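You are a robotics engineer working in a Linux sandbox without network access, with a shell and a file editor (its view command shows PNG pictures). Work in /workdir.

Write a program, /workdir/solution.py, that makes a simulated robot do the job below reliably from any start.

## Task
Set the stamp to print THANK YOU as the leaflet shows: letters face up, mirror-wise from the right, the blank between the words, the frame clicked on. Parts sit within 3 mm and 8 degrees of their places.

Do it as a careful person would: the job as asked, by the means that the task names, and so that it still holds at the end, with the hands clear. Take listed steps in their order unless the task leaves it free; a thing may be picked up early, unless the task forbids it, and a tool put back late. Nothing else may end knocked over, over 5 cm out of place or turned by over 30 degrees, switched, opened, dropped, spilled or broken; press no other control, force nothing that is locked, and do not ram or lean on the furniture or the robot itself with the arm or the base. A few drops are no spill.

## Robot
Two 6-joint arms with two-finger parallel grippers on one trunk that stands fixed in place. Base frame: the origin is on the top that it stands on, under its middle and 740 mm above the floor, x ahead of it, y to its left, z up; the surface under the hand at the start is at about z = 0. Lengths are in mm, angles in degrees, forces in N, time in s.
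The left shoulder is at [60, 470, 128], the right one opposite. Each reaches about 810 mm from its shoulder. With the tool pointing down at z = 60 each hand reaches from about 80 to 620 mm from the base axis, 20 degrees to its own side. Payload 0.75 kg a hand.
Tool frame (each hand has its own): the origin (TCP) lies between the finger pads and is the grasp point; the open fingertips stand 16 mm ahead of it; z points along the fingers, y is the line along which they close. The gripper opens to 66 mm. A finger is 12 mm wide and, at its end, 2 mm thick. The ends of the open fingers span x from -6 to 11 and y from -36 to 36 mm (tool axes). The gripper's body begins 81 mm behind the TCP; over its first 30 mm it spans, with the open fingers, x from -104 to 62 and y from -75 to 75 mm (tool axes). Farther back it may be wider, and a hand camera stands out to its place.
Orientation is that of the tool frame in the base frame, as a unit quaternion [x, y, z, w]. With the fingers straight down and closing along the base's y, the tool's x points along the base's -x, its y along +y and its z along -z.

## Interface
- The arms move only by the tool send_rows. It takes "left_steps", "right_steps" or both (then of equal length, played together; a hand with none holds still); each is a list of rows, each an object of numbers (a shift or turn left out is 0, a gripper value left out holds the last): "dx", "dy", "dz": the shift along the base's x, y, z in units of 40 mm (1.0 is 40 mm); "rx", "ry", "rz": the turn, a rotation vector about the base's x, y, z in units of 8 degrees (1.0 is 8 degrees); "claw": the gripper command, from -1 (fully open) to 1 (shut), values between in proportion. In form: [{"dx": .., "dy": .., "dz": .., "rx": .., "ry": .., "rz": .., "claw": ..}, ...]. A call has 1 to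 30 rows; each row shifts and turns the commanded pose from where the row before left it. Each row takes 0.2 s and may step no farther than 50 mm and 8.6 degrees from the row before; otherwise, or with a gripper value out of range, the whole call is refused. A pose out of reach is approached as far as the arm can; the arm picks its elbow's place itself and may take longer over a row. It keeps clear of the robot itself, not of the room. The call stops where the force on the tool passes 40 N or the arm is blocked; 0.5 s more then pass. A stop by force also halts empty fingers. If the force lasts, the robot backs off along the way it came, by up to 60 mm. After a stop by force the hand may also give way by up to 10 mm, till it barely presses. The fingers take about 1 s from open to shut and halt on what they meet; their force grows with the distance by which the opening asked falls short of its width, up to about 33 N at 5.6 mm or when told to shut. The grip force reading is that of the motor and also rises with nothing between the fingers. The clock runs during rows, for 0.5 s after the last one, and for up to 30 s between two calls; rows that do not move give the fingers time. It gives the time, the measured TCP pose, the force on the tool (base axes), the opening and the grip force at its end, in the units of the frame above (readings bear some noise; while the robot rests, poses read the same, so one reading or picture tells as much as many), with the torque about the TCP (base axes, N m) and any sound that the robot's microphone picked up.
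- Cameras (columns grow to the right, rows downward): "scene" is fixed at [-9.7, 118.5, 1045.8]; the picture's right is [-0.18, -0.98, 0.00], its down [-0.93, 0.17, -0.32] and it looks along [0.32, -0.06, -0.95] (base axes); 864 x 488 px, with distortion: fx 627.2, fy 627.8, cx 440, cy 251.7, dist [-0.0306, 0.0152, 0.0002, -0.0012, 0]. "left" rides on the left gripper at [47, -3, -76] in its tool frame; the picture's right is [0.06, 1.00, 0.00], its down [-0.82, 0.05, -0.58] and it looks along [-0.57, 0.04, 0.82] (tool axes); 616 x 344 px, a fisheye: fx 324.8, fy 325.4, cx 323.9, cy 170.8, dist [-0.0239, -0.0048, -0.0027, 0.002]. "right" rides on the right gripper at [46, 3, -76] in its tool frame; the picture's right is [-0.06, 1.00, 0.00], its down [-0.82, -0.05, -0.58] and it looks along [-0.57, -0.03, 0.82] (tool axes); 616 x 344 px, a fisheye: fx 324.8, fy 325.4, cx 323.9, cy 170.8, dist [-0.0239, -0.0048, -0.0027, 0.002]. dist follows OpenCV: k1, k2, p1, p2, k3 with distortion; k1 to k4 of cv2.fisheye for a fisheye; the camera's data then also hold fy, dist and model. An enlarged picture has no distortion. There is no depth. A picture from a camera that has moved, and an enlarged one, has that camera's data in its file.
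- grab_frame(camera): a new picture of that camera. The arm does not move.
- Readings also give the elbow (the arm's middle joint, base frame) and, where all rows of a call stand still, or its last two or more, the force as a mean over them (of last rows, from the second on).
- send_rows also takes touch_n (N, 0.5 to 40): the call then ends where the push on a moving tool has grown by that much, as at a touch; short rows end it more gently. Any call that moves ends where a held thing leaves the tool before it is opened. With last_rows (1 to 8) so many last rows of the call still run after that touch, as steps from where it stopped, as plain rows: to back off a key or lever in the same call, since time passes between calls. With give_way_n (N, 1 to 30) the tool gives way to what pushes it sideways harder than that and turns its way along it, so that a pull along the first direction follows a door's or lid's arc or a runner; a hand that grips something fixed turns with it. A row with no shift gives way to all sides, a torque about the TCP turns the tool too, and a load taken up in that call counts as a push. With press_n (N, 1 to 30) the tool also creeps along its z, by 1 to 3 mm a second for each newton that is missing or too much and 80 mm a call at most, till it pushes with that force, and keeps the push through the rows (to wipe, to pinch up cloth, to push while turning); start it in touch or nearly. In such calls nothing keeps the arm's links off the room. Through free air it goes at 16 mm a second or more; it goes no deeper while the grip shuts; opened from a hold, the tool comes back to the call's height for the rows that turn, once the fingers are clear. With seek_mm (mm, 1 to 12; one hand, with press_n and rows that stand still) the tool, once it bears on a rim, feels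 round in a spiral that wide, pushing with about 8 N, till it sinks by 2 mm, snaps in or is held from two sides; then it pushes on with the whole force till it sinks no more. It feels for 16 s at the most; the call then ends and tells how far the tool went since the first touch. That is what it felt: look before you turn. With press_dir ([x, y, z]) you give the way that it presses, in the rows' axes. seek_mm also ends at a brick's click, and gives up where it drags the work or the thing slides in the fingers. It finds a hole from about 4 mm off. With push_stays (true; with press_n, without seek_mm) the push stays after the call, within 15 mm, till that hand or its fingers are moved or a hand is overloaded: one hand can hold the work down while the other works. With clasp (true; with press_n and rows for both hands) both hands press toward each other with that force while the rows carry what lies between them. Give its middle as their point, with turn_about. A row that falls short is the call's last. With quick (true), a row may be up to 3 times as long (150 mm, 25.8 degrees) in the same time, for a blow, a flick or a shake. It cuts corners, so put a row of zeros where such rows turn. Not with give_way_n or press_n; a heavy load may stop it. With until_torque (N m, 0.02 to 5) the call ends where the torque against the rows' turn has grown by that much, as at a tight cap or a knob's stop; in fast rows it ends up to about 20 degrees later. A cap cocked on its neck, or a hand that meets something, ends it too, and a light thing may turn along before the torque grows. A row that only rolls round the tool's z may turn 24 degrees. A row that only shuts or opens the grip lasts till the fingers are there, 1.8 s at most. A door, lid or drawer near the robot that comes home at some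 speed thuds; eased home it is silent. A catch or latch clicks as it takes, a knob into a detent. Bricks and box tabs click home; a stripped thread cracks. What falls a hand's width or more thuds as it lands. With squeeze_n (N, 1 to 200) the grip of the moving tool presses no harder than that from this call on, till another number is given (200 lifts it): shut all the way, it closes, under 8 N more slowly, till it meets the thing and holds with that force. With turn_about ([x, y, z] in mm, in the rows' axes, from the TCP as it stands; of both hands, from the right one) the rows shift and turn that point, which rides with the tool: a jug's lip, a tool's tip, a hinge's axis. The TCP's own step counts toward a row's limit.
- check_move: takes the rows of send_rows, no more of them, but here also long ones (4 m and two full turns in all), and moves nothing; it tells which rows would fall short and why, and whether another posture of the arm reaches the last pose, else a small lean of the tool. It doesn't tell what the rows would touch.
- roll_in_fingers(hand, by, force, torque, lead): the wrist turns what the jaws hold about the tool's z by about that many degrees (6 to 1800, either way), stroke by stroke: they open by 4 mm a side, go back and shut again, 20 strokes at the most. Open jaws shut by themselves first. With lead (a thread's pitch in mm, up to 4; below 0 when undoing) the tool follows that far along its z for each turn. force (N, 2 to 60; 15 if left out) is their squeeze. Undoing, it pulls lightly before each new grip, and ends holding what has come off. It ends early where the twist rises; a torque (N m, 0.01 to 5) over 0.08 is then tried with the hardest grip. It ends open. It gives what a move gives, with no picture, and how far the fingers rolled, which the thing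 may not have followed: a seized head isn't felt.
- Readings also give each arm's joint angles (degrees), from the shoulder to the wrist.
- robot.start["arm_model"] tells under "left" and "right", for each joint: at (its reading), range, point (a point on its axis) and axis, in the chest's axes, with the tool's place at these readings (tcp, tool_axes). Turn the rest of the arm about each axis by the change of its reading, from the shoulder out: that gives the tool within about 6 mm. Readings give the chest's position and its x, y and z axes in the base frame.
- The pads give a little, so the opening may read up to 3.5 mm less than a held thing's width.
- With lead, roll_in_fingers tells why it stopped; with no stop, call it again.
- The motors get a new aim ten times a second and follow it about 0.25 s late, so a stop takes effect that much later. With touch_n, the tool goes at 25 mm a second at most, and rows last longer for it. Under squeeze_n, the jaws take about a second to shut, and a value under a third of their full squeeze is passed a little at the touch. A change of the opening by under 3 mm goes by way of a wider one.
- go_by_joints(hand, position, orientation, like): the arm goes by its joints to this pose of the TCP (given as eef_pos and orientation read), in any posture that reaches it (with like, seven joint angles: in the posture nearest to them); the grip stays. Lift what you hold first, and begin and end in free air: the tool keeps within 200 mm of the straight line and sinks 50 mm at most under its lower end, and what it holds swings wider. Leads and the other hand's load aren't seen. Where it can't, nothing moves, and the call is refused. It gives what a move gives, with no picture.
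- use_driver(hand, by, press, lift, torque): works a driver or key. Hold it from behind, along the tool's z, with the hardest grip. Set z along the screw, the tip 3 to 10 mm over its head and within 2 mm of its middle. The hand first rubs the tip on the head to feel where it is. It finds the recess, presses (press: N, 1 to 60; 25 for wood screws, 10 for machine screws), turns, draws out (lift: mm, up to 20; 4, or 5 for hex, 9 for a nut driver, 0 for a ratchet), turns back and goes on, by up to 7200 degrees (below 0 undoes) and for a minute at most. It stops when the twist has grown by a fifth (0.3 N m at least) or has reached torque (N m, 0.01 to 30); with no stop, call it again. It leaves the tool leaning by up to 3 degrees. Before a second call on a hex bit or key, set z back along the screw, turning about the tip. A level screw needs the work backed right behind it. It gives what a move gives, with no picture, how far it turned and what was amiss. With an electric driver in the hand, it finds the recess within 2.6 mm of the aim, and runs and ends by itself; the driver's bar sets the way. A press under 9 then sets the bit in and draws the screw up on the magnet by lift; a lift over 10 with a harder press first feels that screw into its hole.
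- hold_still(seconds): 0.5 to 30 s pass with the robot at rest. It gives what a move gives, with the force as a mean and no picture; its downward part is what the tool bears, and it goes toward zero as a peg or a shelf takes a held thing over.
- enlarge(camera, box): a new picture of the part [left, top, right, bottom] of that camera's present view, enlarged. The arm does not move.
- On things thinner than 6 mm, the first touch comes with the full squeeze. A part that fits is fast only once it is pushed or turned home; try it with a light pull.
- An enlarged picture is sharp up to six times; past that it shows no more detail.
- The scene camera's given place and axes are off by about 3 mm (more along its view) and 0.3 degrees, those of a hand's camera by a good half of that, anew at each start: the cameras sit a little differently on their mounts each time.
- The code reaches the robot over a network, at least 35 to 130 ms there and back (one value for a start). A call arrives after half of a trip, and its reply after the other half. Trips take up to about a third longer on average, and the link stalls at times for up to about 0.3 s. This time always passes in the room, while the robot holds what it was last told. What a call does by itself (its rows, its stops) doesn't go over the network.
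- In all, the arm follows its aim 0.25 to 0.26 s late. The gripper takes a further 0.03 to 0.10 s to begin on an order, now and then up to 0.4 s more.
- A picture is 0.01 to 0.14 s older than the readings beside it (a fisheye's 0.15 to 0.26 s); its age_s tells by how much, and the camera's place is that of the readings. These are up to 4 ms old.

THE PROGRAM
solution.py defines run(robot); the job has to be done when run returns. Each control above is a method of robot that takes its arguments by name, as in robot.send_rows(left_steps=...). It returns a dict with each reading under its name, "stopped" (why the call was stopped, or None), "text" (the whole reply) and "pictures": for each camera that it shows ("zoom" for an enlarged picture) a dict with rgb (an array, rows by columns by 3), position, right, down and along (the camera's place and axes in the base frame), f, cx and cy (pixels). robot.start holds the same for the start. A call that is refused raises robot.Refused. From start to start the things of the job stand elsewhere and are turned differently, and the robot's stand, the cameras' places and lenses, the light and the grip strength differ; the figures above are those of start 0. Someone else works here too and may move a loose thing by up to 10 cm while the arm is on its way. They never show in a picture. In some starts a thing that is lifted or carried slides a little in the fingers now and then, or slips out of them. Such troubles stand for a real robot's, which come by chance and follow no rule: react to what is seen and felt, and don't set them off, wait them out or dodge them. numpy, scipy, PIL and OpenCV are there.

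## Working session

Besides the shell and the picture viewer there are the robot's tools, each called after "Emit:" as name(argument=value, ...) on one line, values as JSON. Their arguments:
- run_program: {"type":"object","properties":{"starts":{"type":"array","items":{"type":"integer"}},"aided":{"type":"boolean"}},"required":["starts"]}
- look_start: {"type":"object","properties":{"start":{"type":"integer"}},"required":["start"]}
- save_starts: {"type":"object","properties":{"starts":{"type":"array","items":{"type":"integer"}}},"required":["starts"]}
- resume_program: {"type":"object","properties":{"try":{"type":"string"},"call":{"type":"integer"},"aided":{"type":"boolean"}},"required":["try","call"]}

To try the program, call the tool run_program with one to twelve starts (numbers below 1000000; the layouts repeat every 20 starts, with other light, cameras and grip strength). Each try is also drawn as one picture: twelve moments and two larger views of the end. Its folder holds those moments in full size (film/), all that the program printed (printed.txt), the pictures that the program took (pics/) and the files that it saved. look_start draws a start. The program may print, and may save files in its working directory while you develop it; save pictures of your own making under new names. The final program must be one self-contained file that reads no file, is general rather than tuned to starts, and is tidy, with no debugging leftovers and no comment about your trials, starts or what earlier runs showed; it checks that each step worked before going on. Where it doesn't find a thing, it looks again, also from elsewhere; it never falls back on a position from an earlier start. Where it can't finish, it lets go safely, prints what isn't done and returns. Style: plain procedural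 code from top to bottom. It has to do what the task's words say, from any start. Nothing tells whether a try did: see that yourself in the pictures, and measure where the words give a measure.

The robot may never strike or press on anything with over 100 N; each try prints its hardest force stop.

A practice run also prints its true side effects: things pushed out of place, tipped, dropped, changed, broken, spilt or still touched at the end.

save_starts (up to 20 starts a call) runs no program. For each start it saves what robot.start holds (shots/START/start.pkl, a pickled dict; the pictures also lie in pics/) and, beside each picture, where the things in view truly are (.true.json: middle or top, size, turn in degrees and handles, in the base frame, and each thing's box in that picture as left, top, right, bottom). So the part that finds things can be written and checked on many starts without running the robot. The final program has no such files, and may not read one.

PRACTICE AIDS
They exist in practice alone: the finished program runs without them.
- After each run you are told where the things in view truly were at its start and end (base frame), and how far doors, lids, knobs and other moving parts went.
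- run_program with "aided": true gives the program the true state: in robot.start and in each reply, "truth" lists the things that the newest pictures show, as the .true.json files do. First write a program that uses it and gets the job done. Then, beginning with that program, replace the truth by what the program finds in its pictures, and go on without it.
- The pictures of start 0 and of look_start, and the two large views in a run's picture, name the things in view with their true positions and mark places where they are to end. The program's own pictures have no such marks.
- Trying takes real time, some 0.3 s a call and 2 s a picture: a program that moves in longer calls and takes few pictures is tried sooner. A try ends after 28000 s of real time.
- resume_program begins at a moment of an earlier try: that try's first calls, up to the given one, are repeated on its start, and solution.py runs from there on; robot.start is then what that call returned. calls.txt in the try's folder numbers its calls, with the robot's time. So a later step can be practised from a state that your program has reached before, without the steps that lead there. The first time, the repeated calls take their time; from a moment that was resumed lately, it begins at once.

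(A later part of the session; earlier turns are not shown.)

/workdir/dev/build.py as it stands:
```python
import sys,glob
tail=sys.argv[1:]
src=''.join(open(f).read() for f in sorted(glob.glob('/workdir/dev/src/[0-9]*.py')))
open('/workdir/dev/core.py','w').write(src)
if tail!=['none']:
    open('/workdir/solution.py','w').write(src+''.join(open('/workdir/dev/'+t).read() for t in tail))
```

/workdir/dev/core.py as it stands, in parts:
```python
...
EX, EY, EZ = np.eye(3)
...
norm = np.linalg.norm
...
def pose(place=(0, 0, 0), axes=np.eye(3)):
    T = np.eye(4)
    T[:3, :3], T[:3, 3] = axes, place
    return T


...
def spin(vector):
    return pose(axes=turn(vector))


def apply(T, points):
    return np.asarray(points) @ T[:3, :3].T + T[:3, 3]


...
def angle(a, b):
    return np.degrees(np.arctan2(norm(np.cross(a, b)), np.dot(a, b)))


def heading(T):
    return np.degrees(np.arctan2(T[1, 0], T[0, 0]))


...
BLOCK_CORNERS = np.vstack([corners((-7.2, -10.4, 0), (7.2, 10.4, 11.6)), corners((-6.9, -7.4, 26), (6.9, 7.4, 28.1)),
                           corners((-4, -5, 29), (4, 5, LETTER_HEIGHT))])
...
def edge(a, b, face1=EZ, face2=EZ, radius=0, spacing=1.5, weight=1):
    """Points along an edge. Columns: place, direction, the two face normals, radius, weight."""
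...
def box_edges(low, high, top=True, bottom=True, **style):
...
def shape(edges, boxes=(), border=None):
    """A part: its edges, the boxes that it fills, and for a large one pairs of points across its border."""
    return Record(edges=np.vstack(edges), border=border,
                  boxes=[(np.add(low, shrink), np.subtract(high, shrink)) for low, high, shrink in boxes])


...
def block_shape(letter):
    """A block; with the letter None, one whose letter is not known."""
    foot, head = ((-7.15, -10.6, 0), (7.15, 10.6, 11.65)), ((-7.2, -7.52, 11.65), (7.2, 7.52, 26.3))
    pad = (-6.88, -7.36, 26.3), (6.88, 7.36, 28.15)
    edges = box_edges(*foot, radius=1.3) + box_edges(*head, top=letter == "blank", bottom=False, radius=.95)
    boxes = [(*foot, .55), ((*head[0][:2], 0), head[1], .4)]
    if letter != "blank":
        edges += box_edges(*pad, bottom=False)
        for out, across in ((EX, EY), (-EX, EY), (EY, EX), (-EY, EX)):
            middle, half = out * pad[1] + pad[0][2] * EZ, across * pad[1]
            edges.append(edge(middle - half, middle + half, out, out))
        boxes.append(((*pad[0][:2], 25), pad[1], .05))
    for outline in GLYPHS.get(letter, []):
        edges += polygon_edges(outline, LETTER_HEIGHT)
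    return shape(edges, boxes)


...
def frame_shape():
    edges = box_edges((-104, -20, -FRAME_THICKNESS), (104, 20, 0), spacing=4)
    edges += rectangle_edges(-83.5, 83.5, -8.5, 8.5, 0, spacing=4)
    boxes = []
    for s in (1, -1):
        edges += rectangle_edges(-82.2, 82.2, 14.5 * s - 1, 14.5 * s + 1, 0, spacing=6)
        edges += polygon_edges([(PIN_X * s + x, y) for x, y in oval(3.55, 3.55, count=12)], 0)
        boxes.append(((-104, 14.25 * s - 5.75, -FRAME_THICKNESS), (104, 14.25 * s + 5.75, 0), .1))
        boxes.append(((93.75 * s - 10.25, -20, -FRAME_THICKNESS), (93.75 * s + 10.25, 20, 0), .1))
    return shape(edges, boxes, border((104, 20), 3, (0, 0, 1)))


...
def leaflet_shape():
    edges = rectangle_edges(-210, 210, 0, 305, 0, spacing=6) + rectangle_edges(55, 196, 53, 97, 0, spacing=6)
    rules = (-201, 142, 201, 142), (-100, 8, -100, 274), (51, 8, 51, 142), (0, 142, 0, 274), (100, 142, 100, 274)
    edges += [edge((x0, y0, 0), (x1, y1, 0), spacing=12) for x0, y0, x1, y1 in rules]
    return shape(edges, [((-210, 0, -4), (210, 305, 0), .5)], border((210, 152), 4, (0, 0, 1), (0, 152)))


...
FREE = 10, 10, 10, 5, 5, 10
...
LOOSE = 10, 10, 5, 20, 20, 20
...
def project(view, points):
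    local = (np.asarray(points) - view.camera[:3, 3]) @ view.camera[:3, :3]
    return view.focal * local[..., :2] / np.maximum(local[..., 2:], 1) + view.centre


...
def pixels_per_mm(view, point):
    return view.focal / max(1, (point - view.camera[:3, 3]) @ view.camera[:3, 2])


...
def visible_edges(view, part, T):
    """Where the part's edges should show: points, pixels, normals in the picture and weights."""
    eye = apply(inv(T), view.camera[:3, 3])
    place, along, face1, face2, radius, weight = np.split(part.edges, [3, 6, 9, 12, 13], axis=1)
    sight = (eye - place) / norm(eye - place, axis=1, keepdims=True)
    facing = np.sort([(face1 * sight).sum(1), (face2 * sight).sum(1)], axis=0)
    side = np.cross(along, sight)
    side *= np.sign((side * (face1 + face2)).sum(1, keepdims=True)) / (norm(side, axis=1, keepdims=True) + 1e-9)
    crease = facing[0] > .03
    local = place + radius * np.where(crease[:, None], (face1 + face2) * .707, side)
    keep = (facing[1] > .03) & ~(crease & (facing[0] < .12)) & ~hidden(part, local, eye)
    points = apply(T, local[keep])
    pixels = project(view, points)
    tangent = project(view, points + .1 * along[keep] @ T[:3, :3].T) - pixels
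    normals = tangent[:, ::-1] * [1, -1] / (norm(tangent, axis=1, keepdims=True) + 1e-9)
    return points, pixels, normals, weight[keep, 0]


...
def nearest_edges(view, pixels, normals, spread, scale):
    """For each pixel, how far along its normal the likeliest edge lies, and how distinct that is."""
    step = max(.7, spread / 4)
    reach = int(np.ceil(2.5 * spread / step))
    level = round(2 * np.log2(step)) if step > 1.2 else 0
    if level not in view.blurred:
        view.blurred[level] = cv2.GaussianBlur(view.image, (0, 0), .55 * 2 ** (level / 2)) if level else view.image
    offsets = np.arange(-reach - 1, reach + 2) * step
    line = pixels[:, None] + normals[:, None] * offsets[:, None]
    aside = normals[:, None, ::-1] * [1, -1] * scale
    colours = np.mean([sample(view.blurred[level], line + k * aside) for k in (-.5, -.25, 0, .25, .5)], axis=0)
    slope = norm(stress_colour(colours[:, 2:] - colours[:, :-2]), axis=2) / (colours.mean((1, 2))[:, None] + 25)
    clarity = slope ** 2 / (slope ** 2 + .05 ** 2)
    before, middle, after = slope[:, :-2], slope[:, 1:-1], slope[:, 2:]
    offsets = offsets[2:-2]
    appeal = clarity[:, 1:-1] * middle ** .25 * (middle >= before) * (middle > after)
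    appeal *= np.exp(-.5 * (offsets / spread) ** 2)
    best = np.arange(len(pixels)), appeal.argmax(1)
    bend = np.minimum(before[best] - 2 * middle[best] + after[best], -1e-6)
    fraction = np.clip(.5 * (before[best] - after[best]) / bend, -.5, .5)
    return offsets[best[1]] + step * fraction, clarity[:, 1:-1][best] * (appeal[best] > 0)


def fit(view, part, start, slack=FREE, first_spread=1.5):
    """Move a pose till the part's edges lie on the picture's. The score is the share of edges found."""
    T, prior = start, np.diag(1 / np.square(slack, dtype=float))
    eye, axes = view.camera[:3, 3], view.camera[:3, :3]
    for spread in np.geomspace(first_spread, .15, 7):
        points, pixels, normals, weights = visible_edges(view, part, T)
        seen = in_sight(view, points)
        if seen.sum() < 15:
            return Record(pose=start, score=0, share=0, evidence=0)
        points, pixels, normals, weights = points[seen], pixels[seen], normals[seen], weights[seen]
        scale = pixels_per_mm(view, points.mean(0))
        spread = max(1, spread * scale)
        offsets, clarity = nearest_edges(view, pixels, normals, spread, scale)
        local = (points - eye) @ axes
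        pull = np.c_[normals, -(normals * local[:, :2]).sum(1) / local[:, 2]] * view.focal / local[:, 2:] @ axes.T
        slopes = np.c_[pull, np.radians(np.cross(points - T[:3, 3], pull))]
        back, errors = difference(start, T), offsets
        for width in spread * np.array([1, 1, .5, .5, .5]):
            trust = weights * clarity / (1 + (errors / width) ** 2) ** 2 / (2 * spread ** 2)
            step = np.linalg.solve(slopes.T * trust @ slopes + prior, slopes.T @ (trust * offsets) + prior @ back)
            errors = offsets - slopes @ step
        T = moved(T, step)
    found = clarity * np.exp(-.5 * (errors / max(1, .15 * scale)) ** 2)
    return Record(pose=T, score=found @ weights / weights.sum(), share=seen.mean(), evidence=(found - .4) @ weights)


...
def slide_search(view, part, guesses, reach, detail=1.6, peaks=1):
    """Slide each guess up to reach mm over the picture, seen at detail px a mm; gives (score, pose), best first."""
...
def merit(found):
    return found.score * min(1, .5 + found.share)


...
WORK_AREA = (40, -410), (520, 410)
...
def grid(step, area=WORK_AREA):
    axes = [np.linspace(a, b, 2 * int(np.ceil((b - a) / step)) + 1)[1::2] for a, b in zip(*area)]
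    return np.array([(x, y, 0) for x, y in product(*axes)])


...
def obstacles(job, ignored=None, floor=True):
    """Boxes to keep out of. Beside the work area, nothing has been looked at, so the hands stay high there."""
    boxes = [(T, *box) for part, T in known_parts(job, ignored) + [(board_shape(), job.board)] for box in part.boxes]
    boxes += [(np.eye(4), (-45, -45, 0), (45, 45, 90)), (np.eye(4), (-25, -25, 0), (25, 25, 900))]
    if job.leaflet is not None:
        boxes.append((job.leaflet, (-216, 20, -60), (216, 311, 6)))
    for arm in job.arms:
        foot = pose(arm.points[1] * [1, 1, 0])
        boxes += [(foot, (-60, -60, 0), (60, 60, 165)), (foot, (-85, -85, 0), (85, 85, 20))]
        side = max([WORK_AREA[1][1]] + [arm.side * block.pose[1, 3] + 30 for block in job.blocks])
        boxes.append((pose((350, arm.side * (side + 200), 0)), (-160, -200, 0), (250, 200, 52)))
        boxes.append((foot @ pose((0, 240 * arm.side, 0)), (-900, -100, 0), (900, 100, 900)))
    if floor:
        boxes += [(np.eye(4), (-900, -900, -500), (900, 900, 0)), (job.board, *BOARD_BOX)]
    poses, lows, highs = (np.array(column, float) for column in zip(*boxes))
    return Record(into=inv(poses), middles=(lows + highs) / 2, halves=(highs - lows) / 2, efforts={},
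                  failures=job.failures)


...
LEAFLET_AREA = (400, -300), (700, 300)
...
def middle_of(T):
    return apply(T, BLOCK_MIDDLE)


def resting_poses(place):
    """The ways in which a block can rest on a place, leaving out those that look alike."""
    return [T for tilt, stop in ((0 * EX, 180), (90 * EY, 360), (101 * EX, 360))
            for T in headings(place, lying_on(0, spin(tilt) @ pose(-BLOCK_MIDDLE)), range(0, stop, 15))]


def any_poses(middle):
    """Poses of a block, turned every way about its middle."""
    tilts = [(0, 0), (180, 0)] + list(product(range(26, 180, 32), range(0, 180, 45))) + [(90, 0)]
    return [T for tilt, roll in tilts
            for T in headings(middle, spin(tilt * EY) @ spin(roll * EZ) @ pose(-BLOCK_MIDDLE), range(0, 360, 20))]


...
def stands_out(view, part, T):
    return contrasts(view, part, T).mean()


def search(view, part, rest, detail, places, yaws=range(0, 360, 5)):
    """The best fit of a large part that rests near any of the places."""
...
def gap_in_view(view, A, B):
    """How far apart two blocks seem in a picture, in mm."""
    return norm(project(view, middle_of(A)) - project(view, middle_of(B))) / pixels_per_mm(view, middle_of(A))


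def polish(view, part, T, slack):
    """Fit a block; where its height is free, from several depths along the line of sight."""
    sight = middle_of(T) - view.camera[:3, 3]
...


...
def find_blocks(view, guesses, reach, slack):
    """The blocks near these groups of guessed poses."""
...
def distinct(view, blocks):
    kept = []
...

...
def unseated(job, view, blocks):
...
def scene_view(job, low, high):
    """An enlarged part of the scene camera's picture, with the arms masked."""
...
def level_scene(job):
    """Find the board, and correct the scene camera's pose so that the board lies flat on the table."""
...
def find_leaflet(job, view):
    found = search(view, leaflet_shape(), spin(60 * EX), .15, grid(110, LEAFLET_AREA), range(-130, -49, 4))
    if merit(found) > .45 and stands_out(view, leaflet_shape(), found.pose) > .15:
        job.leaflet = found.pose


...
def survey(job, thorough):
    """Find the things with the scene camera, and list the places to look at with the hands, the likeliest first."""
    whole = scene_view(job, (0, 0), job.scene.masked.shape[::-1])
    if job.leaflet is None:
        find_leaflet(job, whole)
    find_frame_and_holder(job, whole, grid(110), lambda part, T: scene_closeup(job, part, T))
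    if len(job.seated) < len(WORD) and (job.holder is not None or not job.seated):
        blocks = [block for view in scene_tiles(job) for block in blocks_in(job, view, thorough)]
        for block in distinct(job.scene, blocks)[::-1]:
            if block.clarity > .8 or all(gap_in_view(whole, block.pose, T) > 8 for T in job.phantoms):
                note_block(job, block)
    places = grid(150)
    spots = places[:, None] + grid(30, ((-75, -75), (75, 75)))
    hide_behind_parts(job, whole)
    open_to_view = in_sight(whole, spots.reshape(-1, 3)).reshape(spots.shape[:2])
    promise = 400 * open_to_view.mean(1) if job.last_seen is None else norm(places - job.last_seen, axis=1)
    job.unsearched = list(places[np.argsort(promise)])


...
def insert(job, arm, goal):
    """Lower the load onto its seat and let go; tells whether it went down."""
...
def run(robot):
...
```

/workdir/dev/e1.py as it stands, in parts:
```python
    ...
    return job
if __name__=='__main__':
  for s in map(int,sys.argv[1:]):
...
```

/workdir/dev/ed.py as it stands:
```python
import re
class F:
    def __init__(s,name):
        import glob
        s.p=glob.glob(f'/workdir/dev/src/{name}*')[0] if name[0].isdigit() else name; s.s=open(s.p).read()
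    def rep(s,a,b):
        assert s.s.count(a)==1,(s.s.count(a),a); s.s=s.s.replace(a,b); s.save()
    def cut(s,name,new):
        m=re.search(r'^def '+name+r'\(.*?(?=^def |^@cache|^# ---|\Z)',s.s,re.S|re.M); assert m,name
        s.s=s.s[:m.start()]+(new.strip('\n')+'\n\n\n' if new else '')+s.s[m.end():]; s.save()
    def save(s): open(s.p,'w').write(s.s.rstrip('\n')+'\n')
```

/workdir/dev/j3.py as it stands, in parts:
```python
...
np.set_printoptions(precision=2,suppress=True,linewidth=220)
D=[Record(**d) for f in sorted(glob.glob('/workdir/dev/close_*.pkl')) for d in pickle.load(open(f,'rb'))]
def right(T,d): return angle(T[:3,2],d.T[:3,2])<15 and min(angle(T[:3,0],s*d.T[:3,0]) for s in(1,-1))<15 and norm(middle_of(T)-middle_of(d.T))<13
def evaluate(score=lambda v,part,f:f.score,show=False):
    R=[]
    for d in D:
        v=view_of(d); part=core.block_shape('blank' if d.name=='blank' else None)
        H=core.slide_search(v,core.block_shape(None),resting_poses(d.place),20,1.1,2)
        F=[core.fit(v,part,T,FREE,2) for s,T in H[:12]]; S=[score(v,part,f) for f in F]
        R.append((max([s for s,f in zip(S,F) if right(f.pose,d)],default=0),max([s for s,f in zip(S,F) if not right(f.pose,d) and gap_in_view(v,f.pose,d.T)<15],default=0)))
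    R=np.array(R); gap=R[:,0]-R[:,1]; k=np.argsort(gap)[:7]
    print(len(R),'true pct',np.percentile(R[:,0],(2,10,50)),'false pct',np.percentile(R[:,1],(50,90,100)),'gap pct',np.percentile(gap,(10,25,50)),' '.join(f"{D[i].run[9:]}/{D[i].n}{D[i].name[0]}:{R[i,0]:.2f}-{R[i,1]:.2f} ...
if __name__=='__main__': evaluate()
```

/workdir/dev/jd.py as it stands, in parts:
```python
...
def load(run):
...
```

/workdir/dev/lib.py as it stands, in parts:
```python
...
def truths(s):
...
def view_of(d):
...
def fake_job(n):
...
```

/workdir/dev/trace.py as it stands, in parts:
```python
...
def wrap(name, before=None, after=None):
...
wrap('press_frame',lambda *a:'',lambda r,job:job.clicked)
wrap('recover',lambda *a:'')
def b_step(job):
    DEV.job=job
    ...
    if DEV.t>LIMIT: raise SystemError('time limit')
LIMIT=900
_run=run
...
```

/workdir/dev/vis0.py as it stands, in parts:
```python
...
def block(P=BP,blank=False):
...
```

View /workdir/v/hard.png

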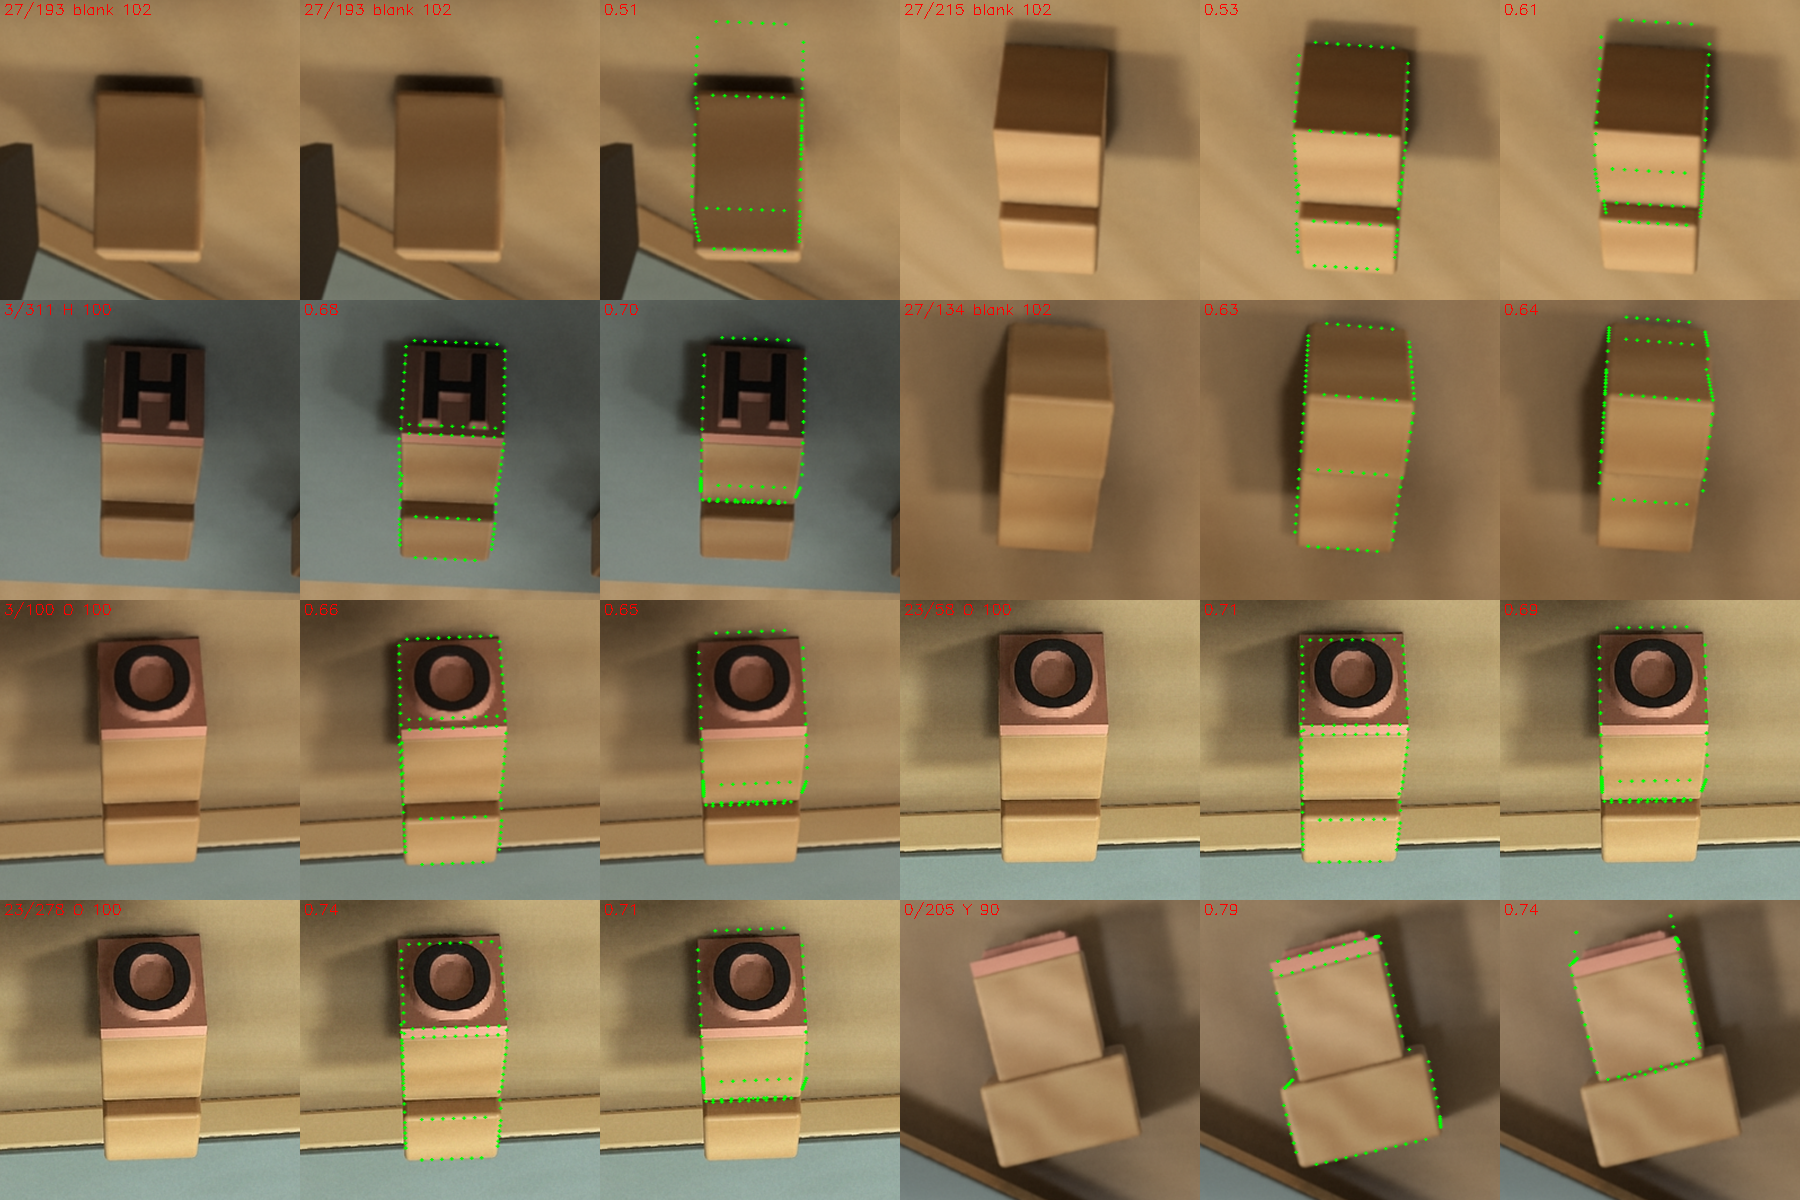

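```bash
cd /workdir/dev; export OMP_NUM_THREADS=1 OPENBLAS_NUM_THREADS=1; cat > k3.py <<'E'
from lib import *
import core
np.set_printoptions(precision=2,suppress=True,linewidth=220)
D=[Record(**d) for f in sorted(glob.glob('/workdir/dev/close_*.pkl')) for d in pickle.load(open(f,'rb'))]
def right(T,d): return angle(T[:3,2],d.T[:3,2])<15 and min(angle(T[:3,0],s*d.T[:3,0]) for s in(1,-1))<15 and norm(middle_of(T)-middle_of(d.T))<13
src=open('/workdir/dev/core.py').read()
def variant(*reps):
    s=src
    for a,b in reps:
        assert s.count(a)==1,a; s=s.replace(a,b)
    g={}; exec(s,g); return Record(**g)
def evaluate(c,tag):
    R=[]
    for d in D:
        v=view_of(d); part=c.block_shape('blank' if d.name=='blank' else None)
        H=c.slide_search(v,c.block_shape(None),resting_poses(d.place),20,1.1,2)
        F=sorted([c.fit(v,part,T,FREE,2) for s,T in H[:12]],key=lambda f:-f.score)
        G=[f for f in F if right(f.pose,d)][:1]; W=[f for f in F if not right(f.pose,d) and gap_in_view(v,f.pose,d.T)<15][:2]
        G=[c.polish(v,part,f.pose,FREE) for f in G]; W=[c.polish(v,part,f.pose,FREE) for f in W]; G+=[f for f in W if right(f.pose,d)]; W=[f for f in W if not right(f.pose,d)]
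        R.append((max([f.score for f in G],default=0),max([f.score for f in W],default=0),max([f.evidence for f in G],default=0),max([f.evidence for f in W],default=0)))
    R=np.array(R); gap=R[:,0]-R[:,1]; k=np.argsort(gap)[:6]
    print(tag,'true',np.percentile(R[:,0],(2,10,50)),'false',np.percentile(R[:,1],(50,90,100)),'gap',np.percentile(gap,(3,10,25,50)),'evid gap',np.percentile(R[:,2]-R[:,3],(3,10,25,50)),' '.join(f"{D[i].run[9:]}/{D[i].n}{D[i].name[0]}:{R[i,0]:.2f}-{R[i,1]:.2f}" for i in k),flush=True)
concave=('''    if letter != "blank":
        edges += box_edges(*pad''','''    for s in (1, -1):
        edges.append(edge((-6.5, 7.52 * s, 11.65), (6.5, 7.52 * s, 11.65), s * EY, EZ))
    if letter != "blank":
        edges += box_edges(*pad''')
groove=('''    boxes = [(*foot, .55)''','''    edges += [edge((7.2 * s, -7, 11.5), (7.2 * s, 7, 11.5), s * EX, s * EX) for s in (1, -1)]
    boxes = [(*foot, .55)''')
fore=('return points, pixels, normals, weight[keep, 0]','return points, pixels, normals, (weight[:, 0] * norm(np.cross(along, sight), axis=1))[keep]')
step=('step = max(.7, spread / 4)','step = max(.7, spread / 4, .14 * scale)')
step2=('step = max(.7, spread / 4)','step = max(.7, spread / 4, .2 * scale)')
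soft=('slope ** 2 + .05 ** 2','slope ** 2 + .035 ** 2')
wide=('max(1, .15 * scale)','max(1, .22 * scale)')
if __name__=='__main__':
    for t in sys.argv[1:]: evaluate(variant(*[globals()[x] for x in t.split('+') if x!='0']),t)
E
(python k3.py 0 concave+groove concave+groove+fore+step concave+groove+fore+soft > /tmp/a & python k3.py concave concave+groove+fore concave+groove+fore+step2 concave+groove+fore+wide > /tmp/b; wait); cat /tmp/a /tmp/b
```

```text
0 true [0.55 0.68 0.81] false [0.58 0.65 0.73] gap [0.03 0.07 0.16 0.25] evid gap [ 1.89 10.33 16.76 25.71] 27/193b:0.00-0.58 27/198b:0.55-0.57 27/134b:0.63-0.64 27/156b:0.63-0.60 26/340b:0.68-0.65 27/190b:0.61-0.58
concave+groove true [0.62 0.67 0.76] false [0.56 0.62 0.72] gap [0.04 0.08 0.17 0.22] evid gap [ 8.06 13.23 19.65 26.85] 27/193b:0.00-0.58 27/134b:0.63-0.59 26/340b:0.68-0.65 3/311H:0.76-0.71 26/328b:0.67-0.61 27/198b:0.63-0.58
concave+groove+fore+step true [0.55 0.67 0.77] false [0.59 0.68 0.77] gap [-0.09  0.07  0.15  0.19] evid gap [-1.96  6.14 14.04 18.45] 26/196N:0.00-0.68 27/193b:0.00-0.43 27/198b:0.61-0.76 27/190b:0.65-0.73 3/108H:0.74-0.77 27/215b:0.73-0.76
concave+groove+fore+soft true [0.67 0.71 0.81] false [0.63 0.72 0.88] gap [-0.03  0.07  0.13  0.19] evid gap [ 3.04  6.84 13.05 18.18] 27/193b:0.00-0.46 27/198b:0.65-0.80 27/190b:0.74-0.79 0/205Y:0.85-0.88 27/215b:0.75-0.77 3/108H:0.80-0.78
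concave true [0.6  0.67 0.79] false [0.58 0.65 0.72] gap [0.04 0.08 0.17 0.25] evid gap [ 6.92 12.12 18.93 26.35] 27/193b:0.00-0.58 27/134b:0.63-0.59 26/340b:0.68-0.65 3/311H:0.75-0.71 26/328b:0.66-0.61 27/198b:0.63-0.58
concave+groove+fore true [0.54 0.65 0.75] false [0.58 0.68 0.85] gap [-0.09  0.08  0.14  0.19] evid gap [-0.51  6.03 13.37 18.22] 26/196N:0.00-0.67 27/193b:0.00-0.42 27/198b:0.60-0.75 27/190b:0.64-0.73 0/205Y:0.82-0.85 27/215b:0.71-0.73
concave+groove+fore+step2 true [0.53 0.66 0.77] false [0.58 0.7  0.78] gap [-0.08  0.06  0.12  0.18] evid gap [ 1.5   6.19 12.44 16.85] 26/196N:0.00-0.70 27/193b:0.00-0.42 27/198b:0.64-0.75 27/190b:0.66-0.74 27/215b:0.74-0.77 3/108H:0.78-0.78
concave+groove+fore+wide true [0.59 0.68 0.78] false [0.6  0.7  0.86] gap [-0.08  0.08  0.14  0.19] evid gap [-0.19  6.74 13.26 18.86] 26/196N:0.00-0.69 27/193b:0.00-0.43 27/198b:0.63-0.77 27/190b:0.67-0.75 27/215b:0.75-0.77 0/205Y:0.84-0.86
```

```bash
cd /workdir/dev; export OMP_NUM_THREADS=1 OPENBLAS_NUM_THREADS=1; cat > k4.py <<'E'
from k3 import *
c=variant(concave); ims=[]; seen={}
for d in D:
    key=(d.run,d.name,round(d.place[0]/20)); seen[key]=seen.get(key,0)+1
    if seen[key]>2 or (d.tilt<10 and (d.name!='blank' or seen[key]>1)): continue
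    v=view_of(d); part=c.block_shape('blank' if d.name=='blank' else None)
    H=c.slide_search(v,c.block_shape(None),resting_poses(d.place),20,1.1,2)
    F=sorted([c.fit(v,part,T,FREE,2) for s,T in H[:12]],key=lambda f:-f.score)
    G=[f for f in F if right(f.pose,d)][:1]
    if not G: continue
    f=c.polish(v,part,G[0].pose,FREE)
    if f.score>.8: continue
    m=project(v,middle_of(f.pose)); sc=pixels_per_mm(v,middle_of(d.T)); h=int(19*sc); k=360/(2*h); M=np.float32([[k,0,150-k*m[0]],[0,k,180-k*m[1]]]); im=cv2.warpAffine(v.image.astype(np.uint8),M,(300,360),flags=cv2.INTER_CUBIC)
    P,px,n,w=c.visible_edges(v,part,f.pose); off,cl=c.nearest_edges(v,px,n,max(1,.15*sc),sc); fo=cl*np.exp(-.5*(off/max(1,.15*sc))**2)
    for u,q,l in zip(px@M[:,:2].T+M[:,2],fo,cl): cv2.circle(im,(int(u[0]*16),int(u[1]*16)),22,(0,255,0) if q>.6 else (0,0,255) if l<.6 else (255,0,0),-1,cv2.LINE_AA,4)
    cv2.putText(im,f"{d.run[9:]}/{d.n} {d.name} {f.score:.2f} z{apply(f.pose,BLOCK_CORNERS)[:,2].min()-d.place[2]:.1f} s{sc:.1f}",(3,14),0,.5,(255,255,255),1); ims.append(im)
ims=ims[:18]; ims+=[ims[0]*0]*(-len(ims)%6)
cv2.imwrite('/workdir/v/hard.png',np.vstack([np.hstack(ims[i:i+6]) for i in range(0,len(ims),6)])[:,:,::-1])
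E
python k4.py
```

```text
(no output)
```

View /workdir/v/hard.png

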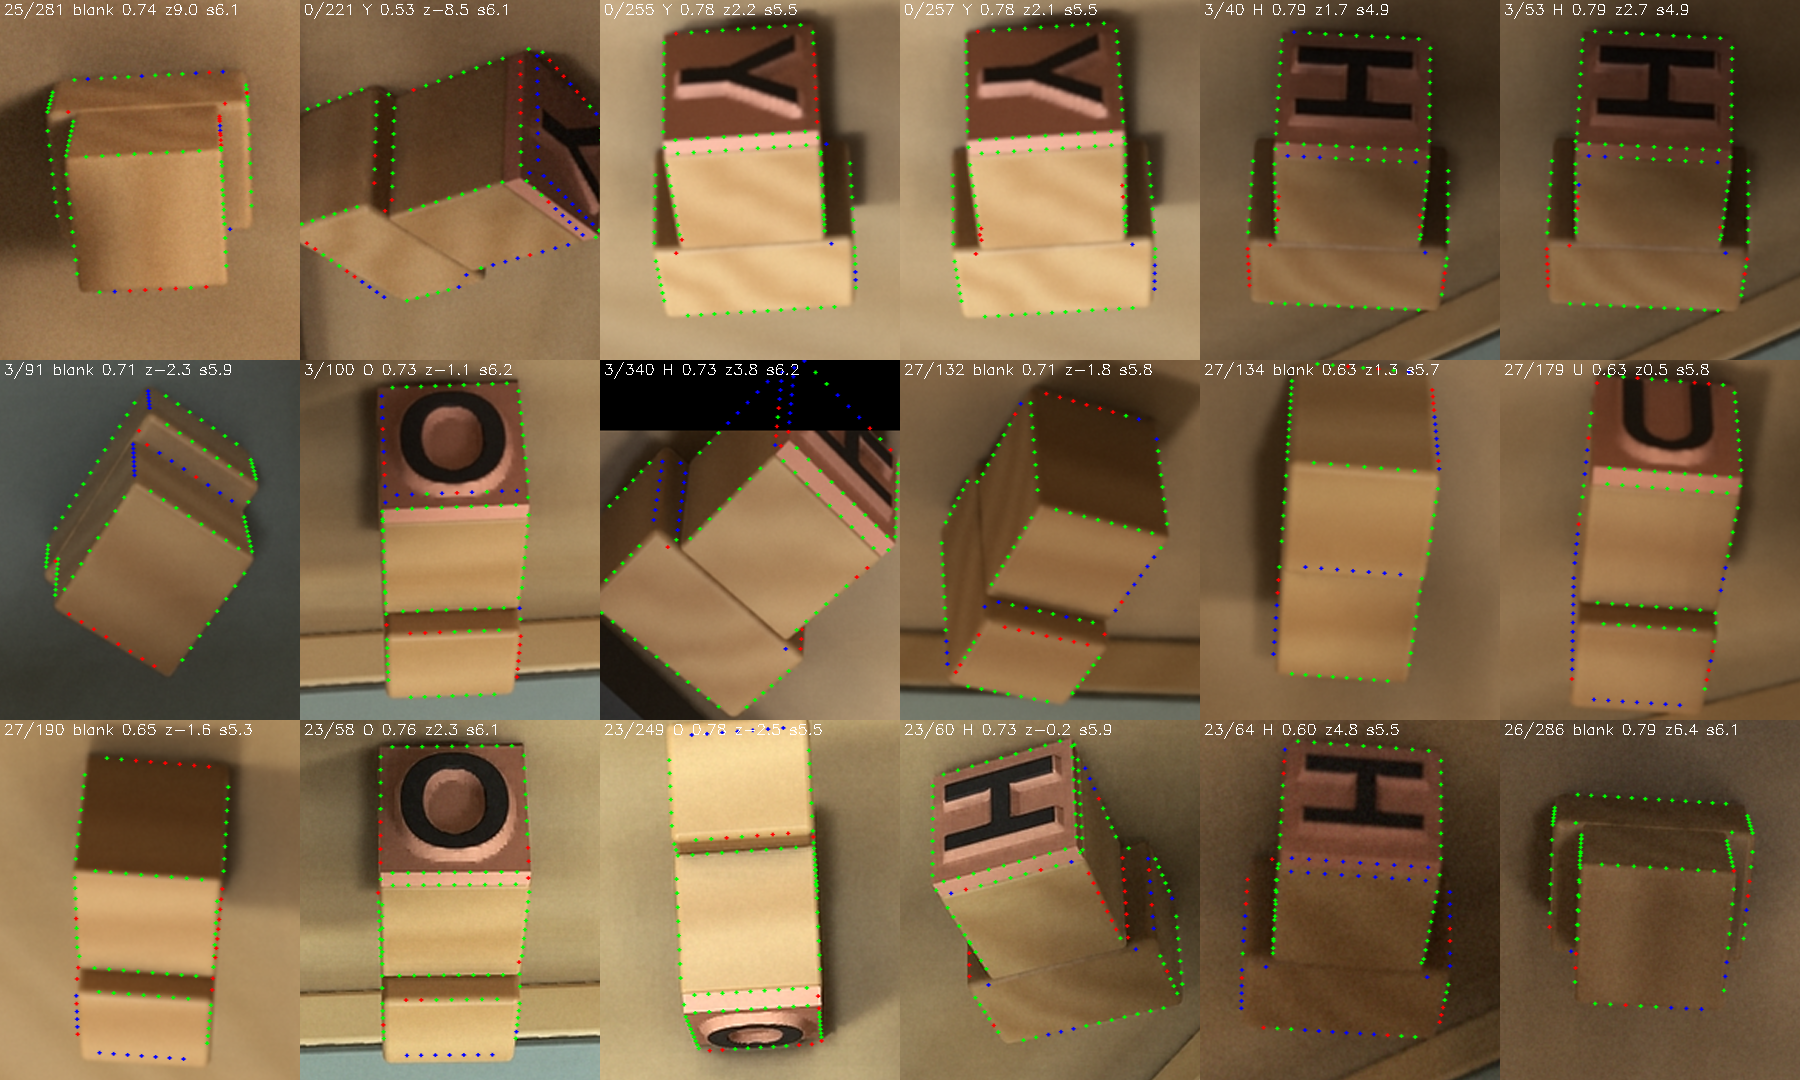

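```bash
cd /workdir/dev; export OMP_NUM_THREADS=1 OPENBLAS_NUM_THREADS=1; cat > /tmp/p3.py <<'E'
import sys; sys.path.insert(0,'/workdir/dev')
from ed import F
m=F('20')
m.rep('''    boxes = [(*foot, .55)''','''    edges += [edge((-6.5, 7.52 * s, 11.65), (6.5, 7.52 * s, 11.65), s * EY, EZ) for s in (1, -1)]
    boxes = [(*foot, .55)''')
m=F('50')
m.rep('''def polish(view''','''def worth(found):
    """Of two fits of a block, the one that explains more of the picture is the likelier."""
    return merit(found) + .003 * (found.evidence - 30)


def polish(view''')
m.rep('''for start in starts), key=merit)


def identify''','''for start in starts), key=worth)


def identify''')
m.rep('''for T in starts), key=merit)[-3:]:''','''for T in starts), key=worth)[-3:]:''')
m.rep('''found.pose, slack), plain, key=merit)''','''found.pose, slack), plain, key=worth)''')
m.rep('score = merit(found) + .12','score = worth(found) + .12')
m.rep('''def find_blocks(view, guesses, reach, slack):
    """The blocks near these groups of guessed poses."""''','''def find_blocks(view, guesses, reach, slack, least=.68):
    """The blocks near these groups of guessed poses that fit with at least some score."""''')
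m.rep('block.score > .68 and','block.score > least and')
m.rep('if block.score > .75):','if block.score > .8):')
m=F('70')
m.rep('''    guesses = [[block.pose], resting_poses(place)] if middle[2] < place[2] + 22 else [[block.pose]]
    found = unseated(job, view, find_blocks(view, guesses, 25, FREE))
    if not any(other.score > .78 and gap_in_view(view, other.pose, block.pose) < 15 for other in found):
        found = distinct(view, found + unseated(job, view, find_blocks(view, [any_poses(middle)], 25, LOOSE)))
''','''    found = find_blocks(view, [[block.pose]], 25, FREE, .52)
    for other in found:
        other.score += .07
    for guesses, slack, enough in ((resting_poses(place), FREE, 1.05), (any_poses(middle), LOOSE, .82)):
        if not any(other.score > enough and gap_in_view(view, other.pose, block.pose) < 15 for other in found):
            found += find_blocks(view, [guesses], 25, slack, .58 if slack is FREE else .66)
    found = distinct(view, unseated(job, view, found))
''')
m.rep('''norm(middle_of(other.pose) - middle) - 20 * (other.name == block.name))''','''norm(middle_of(other.pose) - middle) - 20 * (other.name == block.name)
              - 60 * other.score)''')
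E
python /tmp/p3.py; python build.py none; cat i3.py; (python i3.py 1 3 7 012_start20 012_start21 012_start23 > /tmp/a & python i3.py 11 14 18 012_start25 012_start26 012_start27 > /tmp/b; wait); cat /tmp/a /tmp/b | cut -c1-260
```

```text
from lib import *
import core
np.set_printoptions(precision=1,suppress=True,linewidth=200)
so=core.stands_out; last=[]
tf=core.true_ends
def te(view,part,f,*a):
    r=tf(view,part,f,*a); last.append('%.2f/%.2f'%(merit(r),so(view,part,r.pose))); return r
core.true_ends=te
for n in sys.argv[1:]:
    n=int(n) if n.isdigit() else n
    job=fake_job(n); t=time.time(); level_scene(job); tr=job.robot.truths; last.clear()
    survey(job,False); off=job.board[:3,3]-tr['stamp project board']['centre']
    H=tr['letter holder']; Fr=tr['retaining frame']
    h=None if job.holder is None else (apply(job.holder,(0,-8,-10))-H['centre']-off,round(wrap(heading(job.holder)-H['yaw']),1),H['tilt'],round(angle(job.holder[:3,2],EZ),1))
    fr=None if job.frame is None else apply(job.frame.pose,(0,0,-3))-Fr['centre']-off
    out=[]; left={k:v for k,v in tr.items() if 'block' in k}
    for b in job.blocks:
        k=min(left,key=lambda k:norm(middle_of(b.pose)-left[k]['centre']-off),default=None); d=99 if k is None else norm(middle_of(b.pose)-left[k]['centre']-off)
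        nm=k and ('blank' if 'blank' in k else k[7].upper())
        if d>15: out.append(f'FALSE {b.name} {middle_of(b.pose).round()} s{b.score:.2f} c{b.clarity:.1f}')
        else:
            tl=left.pop(k)['tilt']
            if b.name!=nm or b.clarity<.8 or d>5: out.append(f'{nm}:{b.name} c{b.clarity:.1f} d{d:.0f} t{tl}')
    print(n,'off',off,'holder',h,'frame',fr,last,'leaf',job.leaflet is not None,'\n    ',out,'MISSING',[k[:9] for k in left],'%.0fs'%(time.time()-t))
1 off [-10.    2.8   0. ] holder (array([1.7, 1.8, 0.5]), np.float64(0.4), 4, np.float64(3.8)) frame [0.4 1.8 1.1] ['0.94/1.00', '0.92/0.76'] leaf True 
     ['blank:blank c0.7 d2 t0'] MISSING [] 53s
3 off [-2.5  3.   0. ] holder (array([ 0.5, -1.2,  0.2]), np.float64(-0.3), 0, np.float64(0.1)) frame [-1.3  1.4  1. ] ['0.82/1.00', '0.91/0.76'] leaf True 
     ['blank:blank c0.2 d4 t0', 'T:K c0.2 d2 t0', 'O:O c0.5 d5 t100', 'L:L c0.3 d2 t0', 'K:K c0.4 d1 t0', 'A:A c0.3 d2 t0', 'E:E c0.3 d2 t0', 'U:U c0.5 d2 t0', 'N:N c0.5 d1 t0'] MISSING [] 46s
7 off [4.3 4.2 0. ] holder (array([-0.5, -0.3,  0.6]), np.float64(0.3), 4, np.float64(4.1)) frame [-0.5  0.1  1.5] ['0.94/0.99', '0.93/1.00'] leaf True 
     ['U:None c0.0 d0 t100', 'blank:None c0.0 d1 t102'] MISSING [] 36s
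012_start20 off [ 2.2 -1.   0. ] holder (array([-0.6,  0.3,  0.3]), np.float64(-0.4), 0, np.float64(0.6)) frame [-0.7 -0.   1.8] ['0.94/1.00', '0.93/0.90'] leaf True 
     ['Y:None c0.0 d1 t90', 'blank:blank c0.7 d1 t0'] MISSING [] 45s
012_start21 off [-3.4  0.3  0. ] holder (array([ 1. , -0. ,  0.2]), np.float64(0.4), 4, np.float64(3.7)) frame [-1.4  1.9  1.1] ['0.84/1.00', '0.88/0.26'] leaf False 
     ['T:T c0.4 d2 t0', 'blank:None c0.0 d2 t0', 'A:A c0.6 d2 t0', 'K:K c0.3 d1 t0', 'L:L c0.4 d1 t0', 'N:N c0.6 d1 t0', 'O:O c0.4 d2 t0', 'E:E c0.4 d2 t0', 'S:S c0.8 d1 t0', 'Y:Y c0.5 d1 t0', 'H:H c0.7 d1 t0'] MISSING ['letter u '] 44s
012_start23 off [0.6 4.8 0. ] holder (array([-0.4, -1.1,  0.3]), np.float64(-0.4), 0, np.float64(0.8)) frame [-0.3 -0.8  1. ] ['0.96/1.00', '0.93/0.99'] leaf True 
     ['FALSE None [ 522. -217.   10.] s0.77 c0.0', 'O:None c0.0 d2 t100', 'H:None c0.0 d1 t90', 'blank:blank c0.6 d1 t0'] MISSING [] 43s
11 off [-1.1  2.9  0. ] holder (array([-0.2, -0.1,  0.3]), np.float64(-0.1), 0, np.float64(0.2)) frame [-0.8  1.2  2.5] ['0.93/1.00', '0.90/0.99'] leaf True 
     ['O:None c0.0 d1 t90', 'blank:None c0.0 d2 t90'] MISSING [] 40s
14 off [-0.9  1.5  0. ] holder (array([-0.3,  0.2,  0.8]), np.float64(-0.4), 0, np.float64(0.4)) frame [-0.4 -0.2  1.5] ['0.95/1.00', '0.92/0.77'] leaf True 
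     ['H:None c0.0 d2 t90', 'blank:blank c0.6 d2 t0'] MISSING [] 43s
18 off [5.  1.6 0. ] holder (array([-0.5,  0.6,  0.1]), np.float64(-0.3), 0, np.float64(0.1)) frame [-0.8  1.1  0.9] ['0.92/1.00', '0.91/1.00'] leaf True 
     ['blank:blank c0.6 d2 t0', 'A:None c0.0 d1 t90'] MISSING [] 35s
012_start25 off [-6.1 -3.4  0. ] holder (array([ 0.5, -0.1,  0.2]), np.float64(0.1), 0, np.float64(0.7)) frame [-0.2  0.2  0.8] ['0.94/1.00', '0.95/0.82'] leaf True 
     ['blank:blank c0.2 d1 t0'] MISSING [] 43s
012_start26 off [ 2.6 -2.1  0. ] holder (array([-0.5,  0.3,  1. ]), np.float64(-0.4), 0, np.float64(0.6)) frame [-0.3 -0.3  0.6] ['0.92/1.00', '0.92/1.00'] leaf True 
     ['blank:blank c0.6 d2 t0'] MISSING [] 40s
012_start27 off [-3.3 -2.4  0. ] holder (array([-0.5, -0. ,  1.1]), np.float64(0.3), 4, np.float64(4.3)) frame [-0.7  0.1  1.7] ['0.92/1.00', '0.95/0.93'] leaf True 
     ['blank:None c0.0 d1 t102', 'U:None c0.0 d1 t100'] MISSING [] 43s
```

```bash
cd /workdir/dev; export OMP_NUM_THREADS=1 OPENBLAS_NUM_THREADS=1; cat > k5.py <<'E'
from lib import *
ims=[]
for n in ('012_start21','012_start23'):
    job=fake_job(n); level_scene(job); whole=scene_view(job,(0,0),job.scene.masked.shape[::-1])
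    found=search(whole, leaflet_shape(), spin(60 * EX), .15, grid(110, LEAFLET_AREA), range(-130, -49, 4))
    print(found.pose[:3,3],heading(found.pose),found.score,found.share,stands_out(whole,leaflet_shape(),found.pose),job.robot.truths['stamp leaflet'])
    im=whole.image.astype(np.uint8).copy(); im[whole.masked>0]//=2
    for u in visible_edges(whole,leaflet_shape(),found.pose)[1]: cv2.circle(im,(int(u[0]),int(u[1])),1,(255,0,0),-1)
    ims.append(im)
cv2.imwrite('/workdir/v/a.png',np.hstack(ims)[:,:,::-1])
E
python k5.py
```

```text
[474.4  84.   -0. ] -89.82102142978748 0.6222785382522944 0.6564102564102564 0.05137529916436302 {'name': 'stamp leaflet', 'centre': [601.0, 71.0, 133.0], 'size': [420.0, 193.0, 265.0], 'yaw': -92.0, 'tilt': 0, 'foot_top_z': [0.0, 265.0], 'box': [217, -3, 481, 149]}
[491.9 -12.2   0. ] -91.13139401633514 0.7153679779009324 0.982051282051282 0.9969347603042225 {'name': 'stamp leaflet', 'centre': [587.0, -19.0, 133.0], 'size': [420.0, 193.0, 265.0], 'yaw': -92.0, 'tilt': 0, 'foot_top_z': [0.0, 265.0], 'box': [149, 133, 404, 360]}
```

View /workdir/v/a.png

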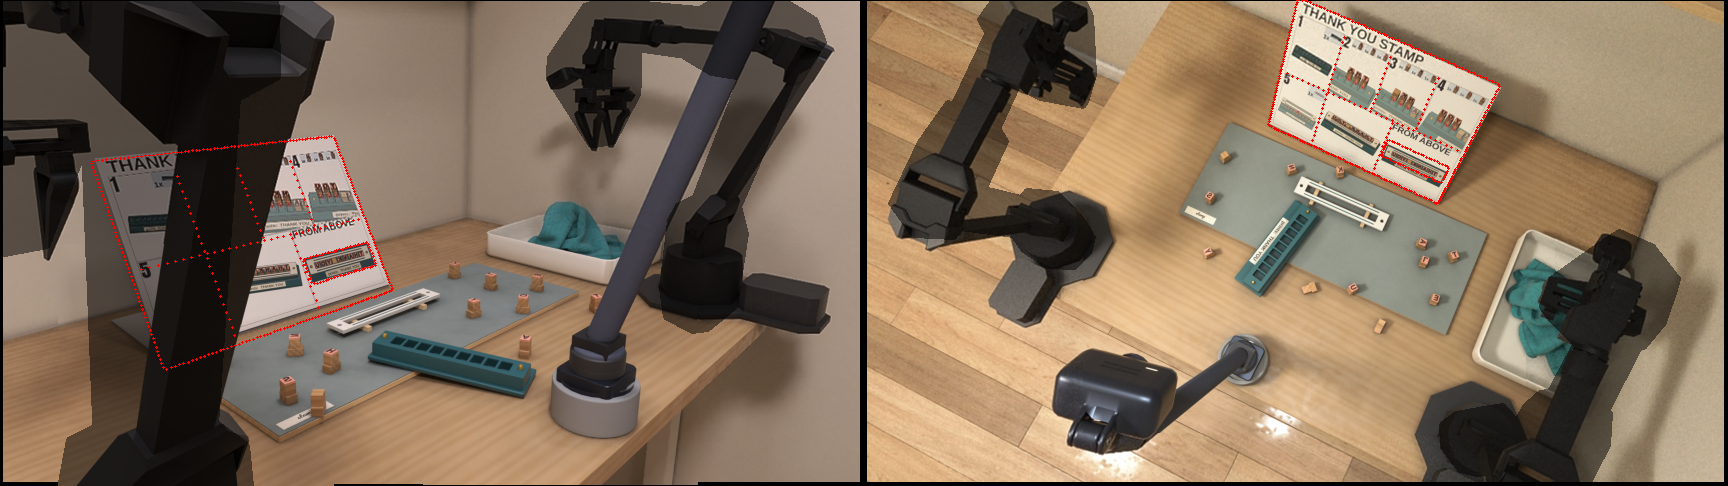

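```bash
cd /workdir/dev; cat > /tmp/p4.py <<'E'
import sys; sys.path.insert(0,'/workdir/dev')
from ed import F
m=F('50')
m.rep('if merit(found) > .45 and stands_out(view, leaflet_shape(), found.pose) > .15:','if merit(found) + .3 * stands_out(view, leaflet_shape(), found.pose) > .57:')
m=F('45')
m.rep('''    if job.leaflet is not None:
        boxes.append((job.leaflet, (-216, 20, -60), (216, 311, 6)))
''','''    if job.leaflet is None:
        boxes.append((pose(WORK_AREA[1][0] * EX), (0, -400, 0), (300, 400, 280)))
    else:
        boxes.append((job.leaflet, (-216, 20, -60), (216, 311, 6)))
''')
t=F('/workdir/dev/trace.py')
t.rep('LIMIT=900','LIMIT=800')
t.rep("wrap('recover',lambda *a:'')","wrap('recover',lambda *a:'')\nwrap('leave',lambda *a:'')")
E
python /tmp/p4.py; python build.py trace.py; python -m pyflakes core.py
```

```text
python3.13: No module named pyflakes
```

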